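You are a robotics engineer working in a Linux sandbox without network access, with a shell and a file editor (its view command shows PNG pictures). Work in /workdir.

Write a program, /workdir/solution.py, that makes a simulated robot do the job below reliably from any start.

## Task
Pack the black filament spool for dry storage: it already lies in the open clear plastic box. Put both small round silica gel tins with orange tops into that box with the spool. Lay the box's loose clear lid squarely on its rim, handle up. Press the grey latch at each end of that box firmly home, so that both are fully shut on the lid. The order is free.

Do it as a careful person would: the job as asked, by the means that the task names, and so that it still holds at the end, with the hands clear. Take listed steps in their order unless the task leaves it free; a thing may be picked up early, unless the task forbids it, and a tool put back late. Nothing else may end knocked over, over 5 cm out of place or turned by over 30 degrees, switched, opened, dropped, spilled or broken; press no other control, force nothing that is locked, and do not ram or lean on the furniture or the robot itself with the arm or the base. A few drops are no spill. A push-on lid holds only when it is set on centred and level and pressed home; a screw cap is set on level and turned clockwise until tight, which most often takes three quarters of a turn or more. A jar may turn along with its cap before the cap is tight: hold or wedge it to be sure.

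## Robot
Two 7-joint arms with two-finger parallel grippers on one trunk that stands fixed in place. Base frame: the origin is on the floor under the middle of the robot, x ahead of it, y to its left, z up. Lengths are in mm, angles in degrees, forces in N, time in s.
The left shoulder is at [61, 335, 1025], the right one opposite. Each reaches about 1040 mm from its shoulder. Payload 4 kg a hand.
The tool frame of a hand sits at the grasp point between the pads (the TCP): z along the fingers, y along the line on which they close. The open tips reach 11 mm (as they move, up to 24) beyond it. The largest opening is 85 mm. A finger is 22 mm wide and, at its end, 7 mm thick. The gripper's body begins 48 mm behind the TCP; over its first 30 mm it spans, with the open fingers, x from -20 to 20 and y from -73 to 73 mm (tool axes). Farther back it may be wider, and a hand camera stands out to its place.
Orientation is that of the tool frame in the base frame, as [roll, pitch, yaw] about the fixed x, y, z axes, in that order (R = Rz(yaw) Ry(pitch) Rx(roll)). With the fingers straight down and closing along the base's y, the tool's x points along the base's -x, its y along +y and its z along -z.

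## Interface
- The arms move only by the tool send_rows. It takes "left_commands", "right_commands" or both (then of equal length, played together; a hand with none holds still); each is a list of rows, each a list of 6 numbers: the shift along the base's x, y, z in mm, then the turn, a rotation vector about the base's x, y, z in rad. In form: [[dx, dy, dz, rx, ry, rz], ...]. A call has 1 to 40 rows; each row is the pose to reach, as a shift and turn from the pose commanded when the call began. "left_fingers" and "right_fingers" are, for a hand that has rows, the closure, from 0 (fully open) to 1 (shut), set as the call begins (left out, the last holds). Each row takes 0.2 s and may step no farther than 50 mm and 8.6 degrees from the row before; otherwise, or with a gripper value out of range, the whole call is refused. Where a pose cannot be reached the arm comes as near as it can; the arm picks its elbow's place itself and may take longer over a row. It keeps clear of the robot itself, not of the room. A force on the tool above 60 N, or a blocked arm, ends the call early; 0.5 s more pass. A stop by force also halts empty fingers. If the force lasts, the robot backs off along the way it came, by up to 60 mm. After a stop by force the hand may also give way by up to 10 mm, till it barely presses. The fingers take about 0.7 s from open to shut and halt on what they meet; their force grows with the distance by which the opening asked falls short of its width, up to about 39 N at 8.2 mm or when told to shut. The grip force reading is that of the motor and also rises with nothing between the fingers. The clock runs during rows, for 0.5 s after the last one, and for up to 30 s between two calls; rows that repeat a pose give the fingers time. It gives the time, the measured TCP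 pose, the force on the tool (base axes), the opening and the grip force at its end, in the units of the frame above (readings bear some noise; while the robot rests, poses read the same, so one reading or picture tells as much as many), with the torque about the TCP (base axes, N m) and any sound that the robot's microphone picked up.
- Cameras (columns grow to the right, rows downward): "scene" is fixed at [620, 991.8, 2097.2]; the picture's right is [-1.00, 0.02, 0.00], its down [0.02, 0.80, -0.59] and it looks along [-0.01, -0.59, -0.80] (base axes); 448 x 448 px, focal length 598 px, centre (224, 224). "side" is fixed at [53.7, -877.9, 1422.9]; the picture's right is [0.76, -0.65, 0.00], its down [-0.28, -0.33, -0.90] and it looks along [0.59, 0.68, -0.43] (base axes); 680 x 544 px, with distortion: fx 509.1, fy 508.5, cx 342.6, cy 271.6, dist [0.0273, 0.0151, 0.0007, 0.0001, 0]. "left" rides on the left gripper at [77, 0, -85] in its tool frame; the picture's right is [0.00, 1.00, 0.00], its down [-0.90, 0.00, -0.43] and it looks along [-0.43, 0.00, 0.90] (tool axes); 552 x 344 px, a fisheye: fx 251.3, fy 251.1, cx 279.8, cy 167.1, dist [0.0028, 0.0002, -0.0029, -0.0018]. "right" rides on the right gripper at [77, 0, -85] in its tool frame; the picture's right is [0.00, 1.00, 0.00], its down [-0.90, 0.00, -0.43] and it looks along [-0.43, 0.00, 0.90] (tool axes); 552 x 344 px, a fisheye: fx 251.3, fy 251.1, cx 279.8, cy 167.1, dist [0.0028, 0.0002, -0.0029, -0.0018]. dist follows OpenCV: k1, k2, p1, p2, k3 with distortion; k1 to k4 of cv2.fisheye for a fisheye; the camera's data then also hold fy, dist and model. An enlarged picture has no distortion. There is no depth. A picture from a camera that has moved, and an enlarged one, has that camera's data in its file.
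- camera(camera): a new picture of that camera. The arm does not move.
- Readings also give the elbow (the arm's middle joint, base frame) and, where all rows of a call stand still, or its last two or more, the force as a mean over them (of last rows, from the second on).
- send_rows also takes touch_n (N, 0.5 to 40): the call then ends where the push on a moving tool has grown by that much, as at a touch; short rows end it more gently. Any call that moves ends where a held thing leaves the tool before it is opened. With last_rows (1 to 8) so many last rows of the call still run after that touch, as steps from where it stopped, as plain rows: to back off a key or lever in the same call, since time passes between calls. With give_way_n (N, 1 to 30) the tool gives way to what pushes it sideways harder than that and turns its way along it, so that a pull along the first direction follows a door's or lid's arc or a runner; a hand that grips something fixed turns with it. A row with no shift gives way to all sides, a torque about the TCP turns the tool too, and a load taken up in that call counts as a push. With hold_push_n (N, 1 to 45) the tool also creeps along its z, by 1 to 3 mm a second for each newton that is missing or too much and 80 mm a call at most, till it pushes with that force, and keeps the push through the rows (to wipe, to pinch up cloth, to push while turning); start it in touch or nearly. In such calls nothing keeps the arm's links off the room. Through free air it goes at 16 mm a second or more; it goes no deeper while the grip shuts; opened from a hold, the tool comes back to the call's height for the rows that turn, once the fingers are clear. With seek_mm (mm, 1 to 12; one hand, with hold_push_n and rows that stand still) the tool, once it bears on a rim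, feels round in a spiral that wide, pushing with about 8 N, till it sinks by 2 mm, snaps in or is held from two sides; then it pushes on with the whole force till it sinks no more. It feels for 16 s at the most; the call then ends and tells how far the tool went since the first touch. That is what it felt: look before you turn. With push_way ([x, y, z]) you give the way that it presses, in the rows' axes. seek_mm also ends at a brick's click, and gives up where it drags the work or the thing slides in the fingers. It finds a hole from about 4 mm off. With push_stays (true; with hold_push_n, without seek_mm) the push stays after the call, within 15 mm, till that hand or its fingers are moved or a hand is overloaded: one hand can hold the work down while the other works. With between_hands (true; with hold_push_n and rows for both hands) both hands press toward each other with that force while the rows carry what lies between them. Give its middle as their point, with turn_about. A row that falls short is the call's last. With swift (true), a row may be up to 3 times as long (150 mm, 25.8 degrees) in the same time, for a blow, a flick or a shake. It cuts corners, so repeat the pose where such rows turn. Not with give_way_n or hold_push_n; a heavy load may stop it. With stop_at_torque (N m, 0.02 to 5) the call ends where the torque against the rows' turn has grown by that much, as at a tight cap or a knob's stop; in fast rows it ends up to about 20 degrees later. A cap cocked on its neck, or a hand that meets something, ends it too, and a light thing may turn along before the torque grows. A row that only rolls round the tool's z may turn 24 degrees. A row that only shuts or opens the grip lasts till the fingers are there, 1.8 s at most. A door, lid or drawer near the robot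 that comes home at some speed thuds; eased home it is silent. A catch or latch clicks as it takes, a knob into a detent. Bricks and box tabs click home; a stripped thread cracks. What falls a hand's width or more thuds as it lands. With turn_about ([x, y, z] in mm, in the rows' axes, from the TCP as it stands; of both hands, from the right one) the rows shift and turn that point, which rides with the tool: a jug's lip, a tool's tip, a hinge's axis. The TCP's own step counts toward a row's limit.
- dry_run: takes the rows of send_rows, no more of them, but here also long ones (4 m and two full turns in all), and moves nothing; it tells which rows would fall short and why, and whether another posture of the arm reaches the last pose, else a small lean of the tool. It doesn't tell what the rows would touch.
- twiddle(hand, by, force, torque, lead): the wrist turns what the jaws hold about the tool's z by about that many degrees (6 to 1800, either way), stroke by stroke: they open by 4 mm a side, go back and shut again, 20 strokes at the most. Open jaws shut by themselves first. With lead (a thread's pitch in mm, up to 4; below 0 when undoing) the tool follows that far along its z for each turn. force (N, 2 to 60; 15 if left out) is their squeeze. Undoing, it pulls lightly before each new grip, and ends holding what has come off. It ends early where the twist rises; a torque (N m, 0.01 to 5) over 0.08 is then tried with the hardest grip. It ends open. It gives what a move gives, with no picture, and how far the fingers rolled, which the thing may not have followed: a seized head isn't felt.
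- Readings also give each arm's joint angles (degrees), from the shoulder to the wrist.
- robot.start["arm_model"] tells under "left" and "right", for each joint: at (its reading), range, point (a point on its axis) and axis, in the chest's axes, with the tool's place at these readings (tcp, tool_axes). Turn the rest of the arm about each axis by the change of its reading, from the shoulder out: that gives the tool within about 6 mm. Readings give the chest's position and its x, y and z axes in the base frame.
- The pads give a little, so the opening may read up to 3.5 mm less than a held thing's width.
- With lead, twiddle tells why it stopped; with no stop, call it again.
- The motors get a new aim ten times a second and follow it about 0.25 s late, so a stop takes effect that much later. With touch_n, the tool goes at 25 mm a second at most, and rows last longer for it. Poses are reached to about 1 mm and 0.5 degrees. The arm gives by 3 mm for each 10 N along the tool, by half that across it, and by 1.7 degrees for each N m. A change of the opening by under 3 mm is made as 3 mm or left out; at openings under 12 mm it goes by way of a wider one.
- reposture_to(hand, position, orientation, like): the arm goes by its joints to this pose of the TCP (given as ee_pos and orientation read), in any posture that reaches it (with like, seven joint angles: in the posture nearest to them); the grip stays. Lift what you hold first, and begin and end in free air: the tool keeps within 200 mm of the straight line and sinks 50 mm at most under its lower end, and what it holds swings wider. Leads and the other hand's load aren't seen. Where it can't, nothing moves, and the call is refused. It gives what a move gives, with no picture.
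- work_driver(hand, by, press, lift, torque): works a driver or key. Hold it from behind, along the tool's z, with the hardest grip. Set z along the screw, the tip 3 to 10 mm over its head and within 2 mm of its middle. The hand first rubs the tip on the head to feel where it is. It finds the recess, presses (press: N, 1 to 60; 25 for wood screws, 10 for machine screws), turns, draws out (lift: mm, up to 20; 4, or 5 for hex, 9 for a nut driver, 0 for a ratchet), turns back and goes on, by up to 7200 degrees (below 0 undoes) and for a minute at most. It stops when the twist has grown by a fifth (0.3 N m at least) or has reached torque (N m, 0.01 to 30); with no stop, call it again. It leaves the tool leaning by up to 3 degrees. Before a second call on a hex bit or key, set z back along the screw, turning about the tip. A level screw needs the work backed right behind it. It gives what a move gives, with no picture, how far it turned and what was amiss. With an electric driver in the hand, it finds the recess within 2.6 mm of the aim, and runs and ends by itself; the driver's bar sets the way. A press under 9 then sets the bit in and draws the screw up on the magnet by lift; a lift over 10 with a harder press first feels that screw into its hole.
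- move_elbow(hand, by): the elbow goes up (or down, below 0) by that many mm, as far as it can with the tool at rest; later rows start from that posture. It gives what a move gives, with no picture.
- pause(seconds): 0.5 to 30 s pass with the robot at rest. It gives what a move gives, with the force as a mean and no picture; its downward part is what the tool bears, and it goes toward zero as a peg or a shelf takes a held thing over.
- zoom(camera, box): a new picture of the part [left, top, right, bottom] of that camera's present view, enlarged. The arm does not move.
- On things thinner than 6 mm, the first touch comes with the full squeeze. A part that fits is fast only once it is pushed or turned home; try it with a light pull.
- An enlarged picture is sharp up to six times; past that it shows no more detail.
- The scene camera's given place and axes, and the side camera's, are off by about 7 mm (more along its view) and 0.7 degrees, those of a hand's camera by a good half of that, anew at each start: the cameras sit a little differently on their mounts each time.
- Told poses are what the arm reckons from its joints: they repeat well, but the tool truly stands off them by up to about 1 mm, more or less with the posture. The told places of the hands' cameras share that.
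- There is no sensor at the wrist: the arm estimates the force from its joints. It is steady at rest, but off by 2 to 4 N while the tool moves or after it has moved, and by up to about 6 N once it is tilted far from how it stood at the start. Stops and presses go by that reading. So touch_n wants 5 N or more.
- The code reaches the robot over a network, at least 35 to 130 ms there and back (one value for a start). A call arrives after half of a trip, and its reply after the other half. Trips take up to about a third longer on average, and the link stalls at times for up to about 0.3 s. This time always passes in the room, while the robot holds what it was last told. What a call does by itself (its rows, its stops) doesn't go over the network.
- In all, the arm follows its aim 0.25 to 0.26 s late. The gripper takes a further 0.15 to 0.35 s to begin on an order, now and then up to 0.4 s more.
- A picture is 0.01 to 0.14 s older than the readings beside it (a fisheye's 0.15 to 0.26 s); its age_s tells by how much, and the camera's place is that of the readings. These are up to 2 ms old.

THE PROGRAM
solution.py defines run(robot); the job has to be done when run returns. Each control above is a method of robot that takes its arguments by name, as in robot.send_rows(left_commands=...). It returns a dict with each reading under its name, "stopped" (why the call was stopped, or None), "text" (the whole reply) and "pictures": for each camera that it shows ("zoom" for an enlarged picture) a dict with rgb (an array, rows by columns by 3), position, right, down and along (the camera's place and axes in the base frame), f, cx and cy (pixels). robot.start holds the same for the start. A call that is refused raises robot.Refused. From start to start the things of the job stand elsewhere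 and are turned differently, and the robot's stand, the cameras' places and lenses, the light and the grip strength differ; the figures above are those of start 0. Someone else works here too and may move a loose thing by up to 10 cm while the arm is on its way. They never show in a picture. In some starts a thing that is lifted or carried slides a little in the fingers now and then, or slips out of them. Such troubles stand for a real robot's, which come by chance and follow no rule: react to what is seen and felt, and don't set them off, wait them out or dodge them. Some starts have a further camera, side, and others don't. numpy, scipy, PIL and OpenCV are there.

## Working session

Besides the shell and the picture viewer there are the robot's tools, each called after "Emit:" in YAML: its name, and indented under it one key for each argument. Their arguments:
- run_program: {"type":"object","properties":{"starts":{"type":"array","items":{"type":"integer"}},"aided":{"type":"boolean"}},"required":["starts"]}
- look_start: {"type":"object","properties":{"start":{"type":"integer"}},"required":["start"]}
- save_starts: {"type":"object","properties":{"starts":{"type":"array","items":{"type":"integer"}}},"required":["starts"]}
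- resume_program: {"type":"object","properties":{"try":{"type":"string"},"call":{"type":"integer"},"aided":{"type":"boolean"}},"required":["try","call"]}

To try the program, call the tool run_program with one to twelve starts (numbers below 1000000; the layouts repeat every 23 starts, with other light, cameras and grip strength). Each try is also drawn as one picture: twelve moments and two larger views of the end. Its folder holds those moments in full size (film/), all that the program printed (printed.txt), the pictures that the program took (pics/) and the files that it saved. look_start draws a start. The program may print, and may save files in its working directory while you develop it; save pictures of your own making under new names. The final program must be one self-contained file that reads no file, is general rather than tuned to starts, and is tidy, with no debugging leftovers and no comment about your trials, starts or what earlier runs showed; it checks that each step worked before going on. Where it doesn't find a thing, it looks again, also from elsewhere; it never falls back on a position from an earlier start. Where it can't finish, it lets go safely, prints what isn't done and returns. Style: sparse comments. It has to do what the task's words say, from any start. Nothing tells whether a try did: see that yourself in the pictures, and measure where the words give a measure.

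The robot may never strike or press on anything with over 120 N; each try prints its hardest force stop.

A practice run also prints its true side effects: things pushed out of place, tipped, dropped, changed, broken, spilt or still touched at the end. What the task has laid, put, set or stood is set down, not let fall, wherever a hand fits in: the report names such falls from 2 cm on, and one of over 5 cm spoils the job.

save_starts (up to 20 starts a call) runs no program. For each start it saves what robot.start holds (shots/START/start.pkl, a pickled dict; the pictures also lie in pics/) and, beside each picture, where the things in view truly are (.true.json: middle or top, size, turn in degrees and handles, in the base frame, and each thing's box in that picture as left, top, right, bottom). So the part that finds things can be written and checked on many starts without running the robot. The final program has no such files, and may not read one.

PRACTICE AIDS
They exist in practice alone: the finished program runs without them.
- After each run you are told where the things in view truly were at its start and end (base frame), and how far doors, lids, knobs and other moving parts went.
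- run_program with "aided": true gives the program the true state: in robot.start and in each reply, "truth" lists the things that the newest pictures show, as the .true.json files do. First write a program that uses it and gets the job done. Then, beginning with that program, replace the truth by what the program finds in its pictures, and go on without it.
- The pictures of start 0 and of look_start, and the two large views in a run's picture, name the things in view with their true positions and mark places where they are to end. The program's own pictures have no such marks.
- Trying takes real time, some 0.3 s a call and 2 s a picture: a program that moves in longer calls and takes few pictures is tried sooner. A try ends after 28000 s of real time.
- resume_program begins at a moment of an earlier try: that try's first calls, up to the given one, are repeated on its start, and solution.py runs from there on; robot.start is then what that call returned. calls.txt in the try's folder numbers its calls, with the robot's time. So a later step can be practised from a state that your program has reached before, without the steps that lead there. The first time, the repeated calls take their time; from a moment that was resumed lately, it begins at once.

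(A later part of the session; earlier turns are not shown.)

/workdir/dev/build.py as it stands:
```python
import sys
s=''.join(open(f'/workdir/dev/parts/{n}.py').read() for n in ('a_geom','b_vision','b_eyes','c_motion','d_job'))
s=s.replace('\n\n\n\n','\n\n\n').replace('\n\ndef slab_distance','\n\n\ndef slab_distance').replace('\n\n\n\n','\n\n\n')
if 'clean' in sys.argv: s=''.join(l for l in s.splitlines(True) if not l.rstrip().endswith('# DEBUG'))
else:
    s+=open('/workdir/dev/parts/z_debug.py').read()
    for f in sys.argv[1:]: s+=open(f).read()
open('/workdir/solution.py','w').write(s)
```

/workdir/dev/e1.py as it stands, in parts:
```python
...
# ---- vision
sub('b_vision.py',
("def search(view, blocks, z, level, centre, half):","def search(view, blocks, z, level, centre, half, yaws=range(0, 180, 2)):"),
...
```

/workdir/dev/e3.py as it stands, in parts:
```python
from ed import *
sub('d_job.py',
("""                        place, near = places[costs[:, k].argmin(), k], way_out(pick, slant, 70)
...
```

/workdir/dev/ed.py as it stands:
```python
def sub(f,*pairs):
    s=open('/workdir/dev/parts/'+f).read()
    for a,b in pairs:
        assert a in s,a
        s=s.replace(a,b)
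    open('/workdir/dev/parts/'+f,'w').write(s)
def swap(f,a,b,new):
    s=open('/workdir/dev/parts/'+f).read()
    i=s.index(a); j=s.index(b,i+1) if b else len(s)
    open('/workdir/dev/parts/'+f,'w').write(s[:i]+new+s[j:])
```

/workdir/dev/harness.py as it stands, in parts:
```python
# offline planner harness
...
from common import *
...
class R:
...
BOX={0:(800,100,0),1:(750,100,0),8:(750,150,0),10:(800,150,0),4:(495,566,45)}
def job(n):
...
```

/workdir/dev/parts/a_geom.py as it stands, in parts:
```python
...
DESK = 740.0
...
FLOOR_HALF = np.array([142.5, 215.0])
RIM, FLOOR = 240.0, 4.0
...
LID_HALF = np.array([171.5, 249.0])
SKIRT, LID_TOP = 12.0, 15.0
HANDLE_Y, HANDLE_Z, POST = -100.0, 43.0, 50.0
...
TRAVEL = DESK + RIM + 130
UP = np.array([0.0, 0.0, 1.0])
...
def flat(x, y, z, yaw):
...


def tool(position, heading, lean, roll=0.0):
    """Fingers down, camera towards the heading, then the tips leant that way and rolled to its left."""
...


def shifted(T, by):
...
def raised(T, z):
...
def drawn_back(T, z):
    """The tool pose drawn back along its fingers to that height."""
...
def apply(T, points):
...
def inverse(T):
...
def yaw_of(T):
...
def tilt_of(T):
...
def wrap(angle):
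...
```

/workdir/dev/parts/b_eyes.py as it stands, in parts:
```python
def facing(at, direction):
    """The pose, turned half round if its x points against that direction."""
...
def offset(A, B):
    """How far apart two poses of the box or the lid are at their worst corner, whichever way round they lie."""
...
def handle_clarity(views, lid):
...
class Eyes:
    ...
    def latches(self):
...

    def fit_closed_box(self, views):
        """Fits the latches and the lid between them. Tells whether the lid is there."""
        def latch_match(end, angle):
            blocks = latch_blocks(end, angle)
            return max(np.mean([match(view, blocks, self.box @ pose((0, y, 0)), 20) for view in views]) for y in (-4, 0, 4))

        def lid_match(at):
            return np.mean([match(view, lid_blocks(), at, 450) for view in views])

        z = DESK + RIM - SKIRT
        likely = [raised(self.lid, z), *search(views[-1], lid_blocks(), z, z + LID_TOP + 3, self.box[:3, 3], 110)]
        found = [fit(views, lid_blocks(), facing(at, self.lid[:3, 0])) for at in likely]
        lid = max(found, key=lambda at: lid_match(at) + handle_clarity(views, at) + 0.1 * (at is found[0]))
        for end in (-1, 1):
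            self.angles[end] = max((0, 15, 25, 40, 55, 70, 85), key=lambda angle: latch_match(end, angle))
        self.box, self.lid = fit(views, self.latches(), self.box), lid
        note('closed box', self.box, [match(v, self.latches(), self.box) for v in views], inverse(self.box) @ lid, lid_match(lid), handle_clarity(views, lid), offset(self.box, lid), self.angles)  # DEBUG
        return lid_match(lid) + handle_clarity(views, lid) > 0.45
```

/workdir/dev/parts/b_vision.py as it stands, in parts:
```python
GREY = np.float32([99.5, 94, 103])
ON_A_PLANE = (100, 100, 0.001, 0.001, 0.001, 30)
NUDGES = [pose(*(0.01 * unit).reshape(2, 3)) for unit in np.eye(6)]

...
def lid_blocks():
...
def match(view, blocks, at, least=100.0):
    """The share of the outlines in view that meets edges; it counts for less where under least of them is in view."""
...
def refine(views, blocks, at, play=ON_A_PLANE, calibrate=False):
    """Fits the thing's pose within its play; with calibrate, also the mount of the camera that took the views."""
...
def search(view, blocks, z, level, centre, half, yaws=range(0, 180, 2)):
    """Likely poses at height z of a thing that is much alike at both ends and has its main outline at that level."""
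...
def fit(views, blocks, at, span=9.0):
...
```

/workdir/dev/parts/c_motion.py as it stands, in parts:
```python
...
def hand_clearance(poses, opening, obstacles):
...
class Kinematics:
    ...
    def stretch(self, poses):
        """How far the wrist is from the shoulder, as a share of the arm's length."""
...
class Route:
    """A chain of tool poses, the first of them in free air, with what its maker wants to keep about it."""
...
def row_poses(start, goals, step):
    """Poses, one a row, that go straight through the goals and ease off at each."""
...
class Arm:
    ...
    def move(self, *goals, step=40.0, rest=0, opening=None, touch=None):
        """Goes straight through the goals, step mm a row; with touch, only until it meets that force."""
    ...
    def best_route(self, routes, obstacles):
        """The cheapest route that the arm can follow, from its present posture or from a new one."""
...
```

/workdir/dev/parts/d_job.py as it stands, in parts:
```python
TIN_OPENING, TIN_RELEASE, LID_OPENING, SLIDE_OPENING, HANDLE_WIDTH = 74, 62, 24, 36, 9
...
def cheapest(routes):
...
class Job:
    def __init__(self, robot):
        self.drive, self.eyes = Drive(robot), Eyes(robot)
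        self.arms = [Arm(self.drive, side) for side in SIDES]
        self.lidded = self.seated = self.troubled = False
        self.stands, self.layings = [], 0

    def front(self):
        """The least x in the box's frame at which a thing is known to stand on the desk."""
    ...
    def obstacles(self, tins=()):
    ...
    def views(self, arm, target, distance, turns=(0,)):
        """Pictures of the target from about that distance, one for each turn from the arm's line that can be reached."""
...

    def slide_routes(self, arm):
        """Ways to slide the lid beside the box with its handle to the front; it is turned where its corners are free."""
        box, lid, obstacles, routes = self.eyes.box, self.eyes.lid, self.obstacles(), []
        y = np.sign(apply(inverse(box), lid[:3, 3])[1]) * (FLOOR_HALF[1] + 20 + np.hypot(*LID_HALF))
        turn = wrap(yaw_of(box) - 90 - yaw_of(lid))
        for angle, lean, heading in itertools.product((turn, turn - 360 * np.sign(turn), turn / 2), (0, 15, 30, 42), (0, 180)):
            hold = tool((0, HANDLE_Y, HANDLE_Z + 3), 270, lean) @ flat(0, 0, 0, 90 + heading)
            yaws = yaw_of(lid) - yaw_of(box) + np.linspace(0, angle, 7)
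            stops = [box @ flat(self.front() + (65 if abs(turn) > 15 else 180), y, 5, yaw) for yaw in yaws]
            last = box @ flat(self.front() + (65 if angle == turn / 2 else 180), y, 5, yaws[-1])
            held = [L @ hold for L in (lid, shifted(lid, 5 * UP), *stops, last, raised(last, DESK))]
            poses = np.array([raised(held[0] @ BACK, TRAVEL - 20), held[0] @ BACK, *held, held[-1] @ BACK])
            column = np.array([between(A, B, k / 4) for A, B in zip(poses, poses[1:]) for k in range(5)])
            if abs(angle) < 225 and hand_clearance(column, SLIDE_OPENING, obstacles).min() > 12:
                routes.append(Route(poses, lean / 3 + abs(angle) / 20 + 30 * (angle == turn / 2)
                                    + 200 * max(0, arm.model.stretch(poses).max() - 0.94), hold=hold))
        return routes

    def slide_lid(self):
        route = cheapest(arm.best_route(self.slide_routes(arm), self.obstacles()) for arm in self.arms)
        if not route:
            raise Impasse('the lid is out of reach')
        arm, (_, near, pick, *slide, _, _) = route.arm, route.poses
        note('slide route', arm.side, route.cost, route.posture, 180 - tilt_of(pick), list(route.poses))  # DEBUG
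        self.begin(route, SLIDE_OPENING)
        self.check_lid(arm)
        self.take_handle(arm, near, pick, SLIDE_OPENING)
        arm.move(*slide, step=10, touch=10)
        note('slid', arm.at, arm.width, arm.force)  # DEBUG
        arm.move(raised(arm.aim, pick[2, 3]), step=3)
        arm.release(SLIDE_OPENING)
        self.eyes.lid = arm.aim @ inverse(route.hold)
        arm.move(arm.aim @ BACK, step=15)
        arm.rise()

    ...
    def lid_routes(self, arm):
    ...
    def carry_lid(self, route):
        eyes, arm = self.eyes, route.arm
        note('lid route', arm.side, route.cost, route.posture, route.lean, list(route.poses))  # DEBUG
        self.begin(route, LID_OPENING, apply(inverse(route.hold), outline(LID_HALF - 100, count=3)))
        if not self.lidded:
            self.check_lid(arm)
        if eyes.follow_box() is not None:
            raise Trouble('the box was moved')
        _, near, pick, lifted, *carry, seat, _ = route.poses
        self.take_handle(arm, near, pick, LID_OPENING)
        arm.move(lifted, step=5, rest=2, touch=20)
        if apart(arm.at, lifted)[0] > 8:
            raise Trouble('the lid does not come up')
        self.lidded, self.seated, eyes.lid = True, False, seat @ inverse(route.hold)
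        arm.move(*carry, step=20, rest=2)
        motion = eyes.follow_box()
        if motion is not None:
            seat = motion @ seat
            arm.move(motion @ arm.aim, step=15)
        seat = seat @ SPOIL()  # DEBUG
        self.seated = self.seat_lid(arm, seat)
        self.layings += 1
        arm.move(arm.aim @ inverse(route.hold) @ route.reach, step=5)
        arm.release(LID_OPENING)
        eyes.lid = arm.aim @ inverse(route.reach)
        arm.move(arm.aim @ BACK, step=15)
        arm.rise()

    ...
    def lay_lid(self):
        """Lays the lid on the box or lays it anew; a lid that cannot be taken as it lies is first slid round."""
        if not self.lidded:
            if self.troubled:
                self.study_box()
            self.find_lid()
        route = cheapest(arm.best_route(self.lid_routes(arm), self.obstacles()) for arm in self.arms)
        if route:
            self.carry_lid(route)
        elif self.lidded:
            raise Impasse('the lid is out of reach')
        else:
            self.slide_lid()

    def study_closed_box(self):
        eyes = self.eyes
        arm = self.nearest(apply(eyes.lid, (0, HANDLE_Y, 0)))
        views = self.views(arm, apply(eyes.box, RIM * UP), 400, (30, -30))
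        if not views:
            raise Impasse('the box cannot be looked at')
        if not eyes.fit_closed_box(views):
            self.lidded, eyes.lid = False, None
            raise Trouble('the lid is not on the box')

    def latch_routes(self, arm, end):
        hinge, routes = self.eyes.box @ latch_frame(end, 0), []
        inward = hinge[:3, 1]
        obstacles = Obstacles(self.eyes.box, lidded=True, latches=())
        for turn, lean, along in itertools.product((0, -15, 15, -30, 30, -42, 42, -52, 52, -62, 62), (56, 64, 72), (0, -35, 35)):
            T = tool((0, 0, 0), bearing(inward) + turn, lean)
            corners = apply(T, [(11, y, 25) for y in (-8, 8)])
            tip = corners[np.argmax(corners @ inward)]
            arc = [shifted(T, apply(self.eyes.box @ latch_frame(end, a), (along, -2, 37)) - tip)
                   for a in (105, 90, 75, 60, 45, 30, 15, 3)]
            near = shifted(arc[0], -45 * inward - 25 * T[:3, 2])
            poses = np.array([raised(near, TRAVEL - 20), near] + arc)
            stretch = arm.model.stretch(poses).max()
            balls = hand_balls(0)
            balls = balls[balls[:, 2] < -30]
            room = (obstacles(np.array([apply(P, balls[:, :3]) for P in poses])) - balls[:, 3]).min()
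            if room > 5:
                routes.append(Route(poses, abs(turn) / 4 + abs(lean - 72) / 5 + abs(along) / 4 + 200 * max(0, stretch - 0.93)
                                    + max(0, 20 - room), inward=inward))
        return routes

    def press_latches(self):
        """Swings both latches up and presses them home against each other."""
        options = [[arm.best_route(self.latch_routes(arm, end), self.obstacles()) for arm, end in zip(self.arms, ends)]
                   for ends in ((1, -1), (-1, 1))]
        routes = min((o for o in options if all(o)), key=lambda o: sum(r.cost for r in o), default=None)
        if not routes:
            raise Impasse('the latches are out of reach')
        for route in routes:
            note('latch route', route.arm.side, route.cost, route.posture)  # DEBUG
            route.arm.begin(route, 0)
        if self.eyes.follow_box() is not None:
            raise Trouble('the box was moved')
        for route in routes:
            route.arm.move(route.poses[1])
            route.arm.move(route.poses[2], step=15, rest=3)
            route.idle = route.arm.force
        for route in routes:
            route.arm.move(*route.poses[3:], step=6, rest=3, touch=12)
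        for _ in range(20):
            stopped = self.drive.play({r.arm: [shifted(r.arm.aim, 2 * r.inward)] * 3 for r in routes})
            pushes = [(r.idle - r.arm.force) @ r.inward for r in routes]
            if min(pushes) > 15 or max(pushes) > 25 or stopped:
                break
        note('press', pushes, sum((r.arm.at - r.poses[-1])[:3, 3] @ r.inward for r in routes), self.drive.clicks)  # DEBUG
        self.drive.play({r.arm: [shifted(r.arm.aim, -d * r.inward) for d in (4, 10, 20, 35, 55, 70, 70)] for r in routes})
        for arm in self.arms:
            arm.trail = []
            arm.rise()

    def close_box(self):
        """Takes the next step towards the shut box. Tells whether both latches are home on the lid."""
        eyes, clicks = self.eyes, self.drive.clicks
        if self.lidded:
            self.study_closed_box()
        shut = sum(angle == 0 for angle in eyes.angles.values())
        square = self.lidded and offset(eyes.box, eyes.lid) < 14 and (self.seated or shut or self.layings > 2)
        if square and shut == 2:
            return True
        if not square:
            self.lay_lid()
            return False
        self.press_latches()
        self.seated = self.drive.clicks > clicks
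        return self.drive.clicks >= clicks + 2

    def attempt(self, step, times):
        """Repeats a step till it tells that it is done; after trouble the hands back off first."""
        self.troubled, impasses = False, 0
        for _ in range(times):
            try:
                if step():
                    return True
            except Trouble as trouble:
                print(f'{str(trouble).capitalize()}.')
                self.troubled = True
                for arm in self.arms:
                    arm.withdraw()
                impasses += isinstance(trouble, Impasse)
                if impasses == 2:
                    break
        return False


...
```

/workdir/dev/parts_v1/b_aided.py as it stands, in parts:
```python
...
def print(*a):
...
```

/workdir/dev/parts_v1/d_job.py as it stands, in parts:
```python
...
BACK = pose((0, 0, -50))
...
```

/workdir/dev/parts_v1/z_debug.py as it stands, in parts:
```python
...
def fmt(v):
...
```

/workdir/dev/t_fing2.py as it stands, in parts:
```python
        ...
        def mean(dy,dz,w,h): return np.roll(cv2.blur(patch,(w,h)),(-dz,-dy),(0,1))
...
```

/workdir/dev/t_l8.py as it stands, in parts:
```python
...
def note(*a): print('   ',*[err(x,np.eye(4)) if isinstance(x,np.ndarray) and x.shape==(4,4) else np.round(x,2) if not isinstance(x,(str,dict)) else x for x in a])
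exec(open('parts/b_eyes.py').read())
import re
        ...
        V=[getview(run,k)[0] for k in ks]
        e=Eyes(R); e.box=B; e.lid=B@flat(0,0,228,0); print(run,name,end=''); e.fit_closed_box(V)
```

View /workdir/dev/m.png

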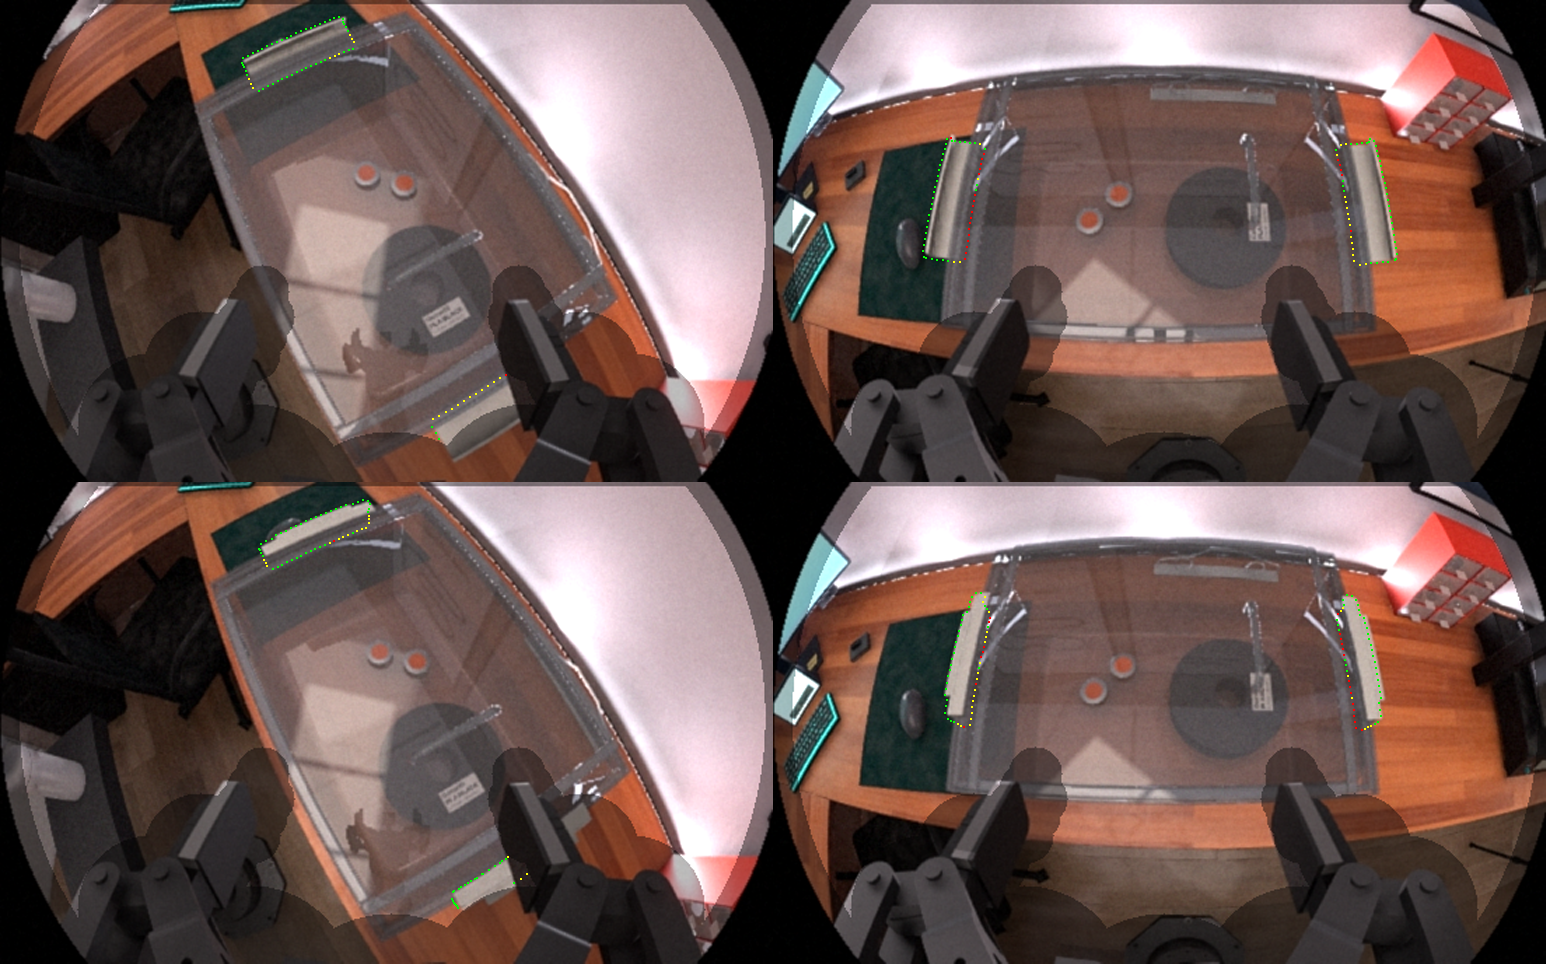

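```bash
cd /workdir/dev; cat > e4.py <<'EOF'
from ed import *
swap('b_eyes.py','    def fit_closed_box(',None,'''    def fit_lid_on_box(self, views):
        """Fits the lid where it lies on the box. Tells whether it is there."""
        def lid_match(at):
            return np.mean([match(view, blocks, at, 450) for view in views])

        blocks, z = lid_blocks(), DESK + RIM - SKIRT
        likely = [raised(self.lid, z), *search(views[-1], blocks, z, z + LID_TOP + 3, self.box[:3, 3], 110)]
        found = [refine(views, blocks, fit(views, blocks, facing(at, self.lid[:3, 0])), ON_A_RIM) for at in likely]
        self.lid = max(found, key=lambda at: lid_match(at) * (1 + handle_clarity(views, at) + 0.15 * (at is found[0])))
        note('lid on box', self.box, inverse(self.box) @ self.lid, tilt_of(self.lid), lid_match(self.lid), handle_clarity(views, self.lid), offset(self.box, self.lid), self.angles)  # DEBUG
        return lid_match(self.lid) > 0.3
''')
sub('b_vision.py',("ON_A_PLANE = (100, 100, 0.001, 0.001, 0.001, 30)\n","ON_A_PLANE, ON_A_RIM = (100, 100, 0.001, 0.001, 0.001, 30), (100, 100, 3, 0.7, 0.7, 30)\n"))
sub('d_job.py',("        if not eyes.fit_closed_box(views):\n","        if self.pressed:\n            eyes.box = fit(views, eyes.latches(), eyes.box, 12)\n        if not eyes.fit_lid_on_box(views):\n"),
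("self.lidded = self.seated = self.troubled = False","self.lidded = self.seated = self.pressed = self.troubled = False"),
("        self.layings += 1\n","        self.layings, self.drive.clicks = self.layings + 1, 0\n"),
("inward=inward))","inward=inward, end=end))"),
("            route.arm.move(*route.poses[3:], step=6, rest=3, touch=12)\n","            route.arm.move(*route.poses[3:], step=6, rest=3, touch=12)\n            self.eyes.angles[route.end], self.pressed = 15, True\n"),
)
swap('d_job.py','    def close_box(','    def attempt(','''    def close_box(self):
        """Takes the next step towards the shut box. Tells whether both latches have clicked home on the lid."""
        eyes, drive = self.eyes, self.drive
        if self.lidded:
            self.study_closed_box()
        if self.lidded and offset(eyes.box, eyes.lid) < 14 and (self.seated or self.layings > 2) or self.pressed and drive.clicks:
            self.press_latches()
            self.seated = drive.clicks > 0
            return drive.clicks >= 2
        self.lay_lid()
        return False

''')
EOF
python3 e4.py; sed -i 's/e.fit_closed_box/e.fit_lid_on_box/' t_l8.py; python3 t_l8.py; python3 build.py
cat > h_lid.py <<'EOF'
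from harness import *
for n,locs in ((8,[(-30,-480,83),(40,-500,90),(-90,-520,70),(-20,-500,-90),(60,-500,-90),(-20,-430,-90),(-100,-560,-90),(-20,-540,-40),(-20,-540,-140)]),(0,[(-30,-480,83),(60,-500,-90),(-20,-430,-90),(-20,-590,-90)]),(4,[(-30,-480,83),(60,-500,-90),(-20,-430,-90),(-20,-590,-90),(-110,-500,-90)])):
    j=job(n); B=j.eyes.box
    for x,y,a in locs:
        j.eyes.lid=B@flat(x,y,0,a); t=time.time()
        r=cheapest(arm.best_route(j.lid_routes(arm),j.obstacles()) for arm in j.arms)
        s=cheapest(arm.best_route(j.slide_routes(arm),j.obstacles()) for arm in j.arms)
        print(BOX[n],(x,y,a),'carry',r and (r.arm.side,round(r.cost),r.lean),'slide',s and (s.arm.side,round(s.cost),round(180-tilt_of(s.poses[2])),fmt(inverse(B)@s.poses[-2]@inverse(s.hold)),s.posture),'%.0fs'%(time.time()-t),flush=True)
EOF
python3 h_lid.py
```

```text
021_start1 lidded    lid on box [749.5 102.3  -0.1] [ 1.32  0.79 -0.02] 1.07 0.51 0.59 1.69 {-1: 70.0, 1: 70.0}
021_start1 open    lid on box [749.5 102.3  -0.1] [ 5.11 25.59  0.44] 1.07 0.3 0.16 27.84 {-1: 70.0, 1: 70.0}
022_start0 lidded    lid on box [799.1 100.5   0. ] [-1.05 -0.25  0.18] 0.55 0.55 0.55 2.0 {-1: 70.0, 1: 70.0}
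022_start0 open    lid on box [799.1 100.5   0. ] [ 0.94 28.86  0.42] 2.1 0.29 0.19 30.25 {-1: 70.0, 1: 70.0}
022_start0 shut    lid on box [799.1 100.5   0. ] [ 1.43 -3.12  0.94] 0.52 0.52 0.52 8.1 {-1: 70.0, 1: 70.0}
022_start0 shut    lid on box [799.1 100.5   0. ] [ 1.11 -4.85  0.38] 0.52 0.51 0.56 6.58 {-1: 70.0, 1: 70.0}
022_start4 lidded    lid on box [497.1 565.9  45. ] [-1.27 -0.34  0.39] 0.85 0.64 0.62 3.32 {-1: 70.0, 1: 70.0}
022_start4 open    lid on box [497.1 565.9  45. ] [ 11.37 -21.12  -1.08] 1.6 0.27 0.14 29.24 {-1: 70.0, 1: 70.0}
022_start8 lidded    lid on box [748.7 152.5   0. ] [3.14 2.6  0.24] 1.12 0.54 0.65 5.39 {-1: 70.0, 1: 70.0}
022_start8 open    lid on box [748.7 152.5   0. ] [  6.54 -20.49   0.72] 2.15 0.36 0.15 24.6 {-1: 70.0, 1: 70.0}
022_start9 lidded    lid on box [494.8 564.2  45.3] [-1.71  4.   -0.12] 0.44 0.6 0.52 4.9 {-1: 70.0, 1: 70.0}
022_start9 open    lid on box [494.8 564.2  45.3] [ 4.74 12.43 -1.05] 3.25 0.23 0.25 18.03 {-1: 70.0, 1: 70.0}
022_start10 lidded    lid on box [799.3 150.3   0.2] [ 1.49  0.25 -0.07] 1.22 0.56 0.64 1.85 {-1: 70.0, 1: 70.0}
022_start10 open    lid on box [799.3 150.3   0.2] [ 4.11 31.88  0.08] 1.78 0.36 0.21 32.43 {-1: 70.0, 1: 70.0}
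022_start11 lidded    lid on box [495.9 568.4  44.8] [-2.17  8.5   0.63] 0.19 0.59 0.45 11.5 {-1: 70.0, 1: 70.0}
022_start11 open    lid on box [495.9 568.4  44.8] [ -4.48 -13.29  -0.87] 2.49 0.3 0.11 17.87 {-1: 70.0, 1: 70.0}
022_start14 lidded    lid on box [495.7 568.3  44.9] [ 1.76 -0.05  0.36] 0.25 0.65 0.63 3.51 {-1: 70.0, 1: 70.0}
022_start14 open    lid on box [495.7 568.3  44.9] [-1.85 31.8   0.24] 1.85 0.38 0.23 32.6 {-1: 70.0, 1: 70.0}
022_start20 lidded    lid on box [748.4 101.8   0.2] [0.58 0.19 0.05] 0.74 0.56 0.61 0.87 {-1: 70.0, 1: 70.0}
022_start20 open    lid on box [748.4 101.8   0.2] [ 4.21 29.26  0.45] 1.86 0.32 0.2 31.21 {-1: 70.0, 1: 70.0}
(750, 150, 0) (-30, -480, 83) carry None slide ('right', 53, 30, '<-155.0 -537.3 0.0 |-3.5>', array([ -8.4,  41.3, -23.5,  48.6,  24.2,  63.8,  72. ])) 0s
(750, 150, 0) (40, -500, 90) carry None slide ('right', 57, 42, '<-155.0 -537.3 0.0 |-0.0>', None) 0s
(750, 150, 0) (-90, -520, 70) carry None slide ('right', 26, 15, '<-40.0 -537.3 -0.0 |-90.0>', array([ -9.1,  47.1, -19.9,  30.5,  20.2,  89.7,  69.5])) 0s
(750, 150, 0) (-20, -500, -90) carry ('right', 38, (30, -1, 0)) slide ('right', 40, 0, '<-155.0 -537.3 0.0 |-90.0>', None) 1s
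(750, 150, 0) (60, -500, -90) carry ('right', 24, (10, 1, 0)) slide None 1s
(750, 150, 0) (-20, -430, -90) carry ('right', 38, (20, -1, 0)) slide ('right', 41, 0, '<-155.0 -537.3 0.0 |-90.0>', None) 1s
(750, 150, 0) (-100, -560, -90) carry ('left', 45, (40, -1, 0)) slide ('right', 38, 0, '<-155.0 -537.3 0.0 |-90.0>', array([ 10.4,  27.4,  35.2,  66.1, -15.4,  90.9, 111.4])) 1s
(750, 150, 0) (-20, -540, -40) carry ('right', 15, (10, -1, 0)) slide ('right', 29, 0, '<-40.0 -537.3 0.0 |-90.0>', None) 1s
(750, 150, 0) (-20, -540, -140) carry ('left', 52, (-20, -1, 180)) slide ('right', 22, 0, '<-40.0 -537.3 0.0 |-90.0>', None) 0s
(800, 100, 0) (-30, -480, 83) carry None slide ('right', 61, 30, '<-155.0 -537.3 0.0 |-3.5>', array([ -7.9,  51.6, -18.7,  26.9,  19. ,  72.8,  82.1])) 0s
(800, 100, 0) (60, -500, -90) carry ('right', 21, (10, 1, 0)) slide None 0s
(800, 100, 0) (-20, -430, -90) carry ('right', 32, (20, -1, 0)) slide ('right', 57, 0, '<-155.0 -537.3 0.0 |-90.0>', None) 1s
(800, 100, 0) (-20, -590, -90) carry ('right', 31, (20, 1, 0)) slide None 0s
(495, 566, 45) (-30, -480, 83) carry None slide None 0s
(495, 566, 45) (60, -500, -90) carry ('left', 23, (30, -1, 0)) slide None 1s
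(495, 566, 45) (-20, -430, -90) carry ('left', 28, (30, -1, 0)) slide None 1s
(495, 566, 45) (-20, -590, -90) carry ('left', 26, (30, -1, 0)) slide None 1s
(495, 566, 45) (-110, -500, -90) carry ('left', 23, (30, -1, 0)) slide None 1s
```

```bash
cd /workdir/dev; cat > e5.py <<'EOF'
from ed import *
swap('b_eyes.py','    def fit_lid_on_box(',None,'''    def fit_lid_on_box(self, views):
        """Fits the lid where it lies on the box. Tells whether it is there."""
        def score(at):
            return np.mean([match(view, blocks, at, 450) for view in views]) * (1 + handle_clarity(views, at))

        blocks, z = lid_blocks(), DESK + RIM - SKIRT
        likely = [raised(self.lid, z), *search(views[-1], blocks, z, z + LID_TOP + 3, self.box[:3, 3], 110)]
        found = [refine(views, blocks, fit(views, blocks, facing(at, self.lid[:3, 0])), ON_A_RIM) for at in likely]
        self.lid = max(found, key=lambda at: score(at) + 0.08 * (at is found[0]))
        note('lid on box', self.box, inverse(self.box) @ self.lid, tilt_of(self.lid), score(self.lid), handle_clarity(views, self.lid), offset(self.box, self.lid), self.angles)  # DEBUG
        return score(self.lid) > 0.55
''')
swap('d_job.py','    def slide_routes(','    def slide_lid(','''    def lid_turn(self):
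        """The turn that would bring the lid's handle to the desk's front."""
        return wrap(yaw_of(self.eyes.box) - 90 - yaw_of(self.eyes.lid))

    def slide_routes(self, arm):
        """Ways to slide the lid beside the box with its handle to the front; it is turned where its corners are free."""
        box, lid, obstacles, routes = self.eyes.box, self.eyes.lid, self.obstacles(), []
        y = np.sign(apply(inverse(box), lid[:3, 3])[1]) * (FLOOR_HALF[1] + 20 + np.hypot(*LID_HALF))
        turn, out, home = self.lid_turn(), self.front() + 65, self.front() + 180
        turns = [(turn, 1), (turn - 360 * np.sign(turn), 1)] + [(turn, share) for share in (0.5, 0.3) if abs(turn) > 90]
        for (angle, share), lean, roll in itertools.product(turns, (0, 15, 30, 42), (90, 270)):
            hold = tool((0, HANDLE_Y, HANDLE_Z + 3), 270, lean) @ flat(0, 0, 0, roll)
            yaws = yaw_of(lid) - yaw_of(box) + np.linspace(0, angle * share, 7)
            stops = [box @ flat(out if abs(turn) > 15 else home, y, 5, yaw) for yaw in yaws]
            last = box @ flat(home if share == 1 else out, y, 5, yaws[-1])
            held = [L @ hold for L in (lid, shifted(lid, 5 * UP), *stops, last)]
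            poses = np.array([drawn_back(held[0], TRAVEL - 20), held[0] @ BACK, *held, held[-1] @ BACK])
            column = np.array(row_poses(poses[0], poses[1:], 40))
            if abs(angle) < 225 and hand_clearance(column, SLIDE_OPENING, obstacles).min() > 12:
                routes.append(Route(poses, lean / 3 + abs(angle) / 20 + 60 * (1 - share)
                                    + 200 * max(0, arm.model.stretch(poses).max() - 0.94), hold=hold))
        return routes

''')
sub('d_job.py',("(_, near, pick, *slide, _, _)","(_, near, pick, *slide, _)"),
("""        route = cheapest(arm.best_route(self.lid_routes(arm), self.obstacles()) for arm in self.arms)
        if route:""","""        ready = self.lidded or abs(self.lid_turn()) < 55
        route = ready and cheapest(arm.best_route(self.lid_routes(arm), self.obstacles()) for arm in self.arms)
        if route:"""),
("offset(eyes.box, eyes.lid) < 14 and","offset(eyes.box, eyes.lid) < 18 and"))
EOF
python3 e5.py; python3 build.py; sed -i 's/(-20,-540,-140)/(-20,-540,-140),(-155,-537,-3),(-155,-537,30)/' h_lid.py; python3 h_lid.py | cut -c1-150
```

```text
(750, 150, 0) (-30, -480, 83) carry None slide ('right', 27, 15, '<-40.0 -537.3 5.0 |-90.0>', array([ 1.3, 43.6,  2.4, 35.5,  0.1, 86.1, 83.2])) 1s
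(750, 150, 0) (40, -500, 90) carry None slide ('right', 60, 42, '<-155.0 -537.3 5.0 |-0.0>', None) 0s
(750, 150, 0) (-90, -520, 70) carry None slide ('right', 22, 15, '<-40.0 -537.3 5.0 |-90.0>', array([-14. ,  35.2, -26.3,  54.4,  21.7,  79.8,  62.4])
(750, 150, 0) (-20, -500, -90) carry ('right', 38, (30, -1, 0)) slide ('right', 10, 0, '<-40.0 -537.3 5.0 |-90.0>', None) 1s
(750, 150, 0) (60, -500, -90) carry ('right', 24, (10, 1, 0)) slide None 0s
(750, 150, 0) (-20, -430, -90) carry ('right', 38, (20, -1, 0)) slide ('right', 11, 0, '<-40.0 -537.3 5.0 |-90.0>', None) 1s
(750, 150, 0) (-100, -560, -90) carry ('left', 45, (40, -1, 0)) slide ('right', 8, 0, '<-40.0 -537.3 5.0 |-90.0>', array([ 10.4,  27.4,  35.2,  66.1, 
(750, 150, 0) (-20, -540, -40) carry ('right', 15, (10, -1, 0)) slide ('right', 29, 0, '<-40.0 -537.3 5.0 |-90.0>', None) 1s
(750, 150, 0) (-20, -540, -140) carry ('left', 52, (-20, -1, 180)) slide ('right', 22, 0, '<-40.0 -537.3 5.0 |-90.0>', None) 0s
(750, 150, 0) (-155, -537, -3) carry ('right', 19, (30, -1, 0)) slide ('right', 19, 0, '<-40.0 -537.3 5.0 |-90.0>', array([-15.7,  34.7,   2.1,  50.1,
(750, 150, 0) (-155, -537, 30) carry ('right', 53, (50, 1, 0)) slide ('right', 22, 15, '<-40.0 -537.3 5.0 |-90.0>', array([ 0.4, 26.8,  1.6, 65.2, 12.
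(800, 100, 0) (-30, -480, 83) carry None slide ('right', 60, 30, '<-155.0 -537.3 5.0 |-3.5>', array([-1.7, 24.1,  1.6, 75.3,  1.7, 50.8, 85.3])) 0s
(800, 100, 0) (60, -500, -90) carry ('right', 21, (10, 1, 0)) slide None 0s
(800, 100, 0) (-20, -430, -90) carry ('right', 32, (20, -1, 0)) slide ('right', 27, 0, '<-40.0 -537.3 5.0 |-90.0>', None) 0s
(800, 100, 0) (-20, -590, -90) carry ('right', 31, (20, 1, 0)) slide None 0s
(495, 566, 45) (-30, -480, 83) carry None slide ('left', 77, 42, '<-155.0 -537.3 5.0 |-3.5>', array([51.2, 40.4, 28.9, 57.4, 21.8, 70.7, 16.4])) 0s
(495, 566, 45) (60, -500, -90) carry ('left', 23, (30, -1, 0)) slide None 1s
(495, 566, 45) (-20, -430, -90) carry ('left', 28, (30, -1, 0)) slide None 1s
(495, 566, 45) (-20, -590, -90) carry ('left', 26, (30, -1, 0)) slide None 1s
(495, 566, 45) (-110, -500, -90) carry ('left', 23, (30, -1, 0)) slide None 1s
```

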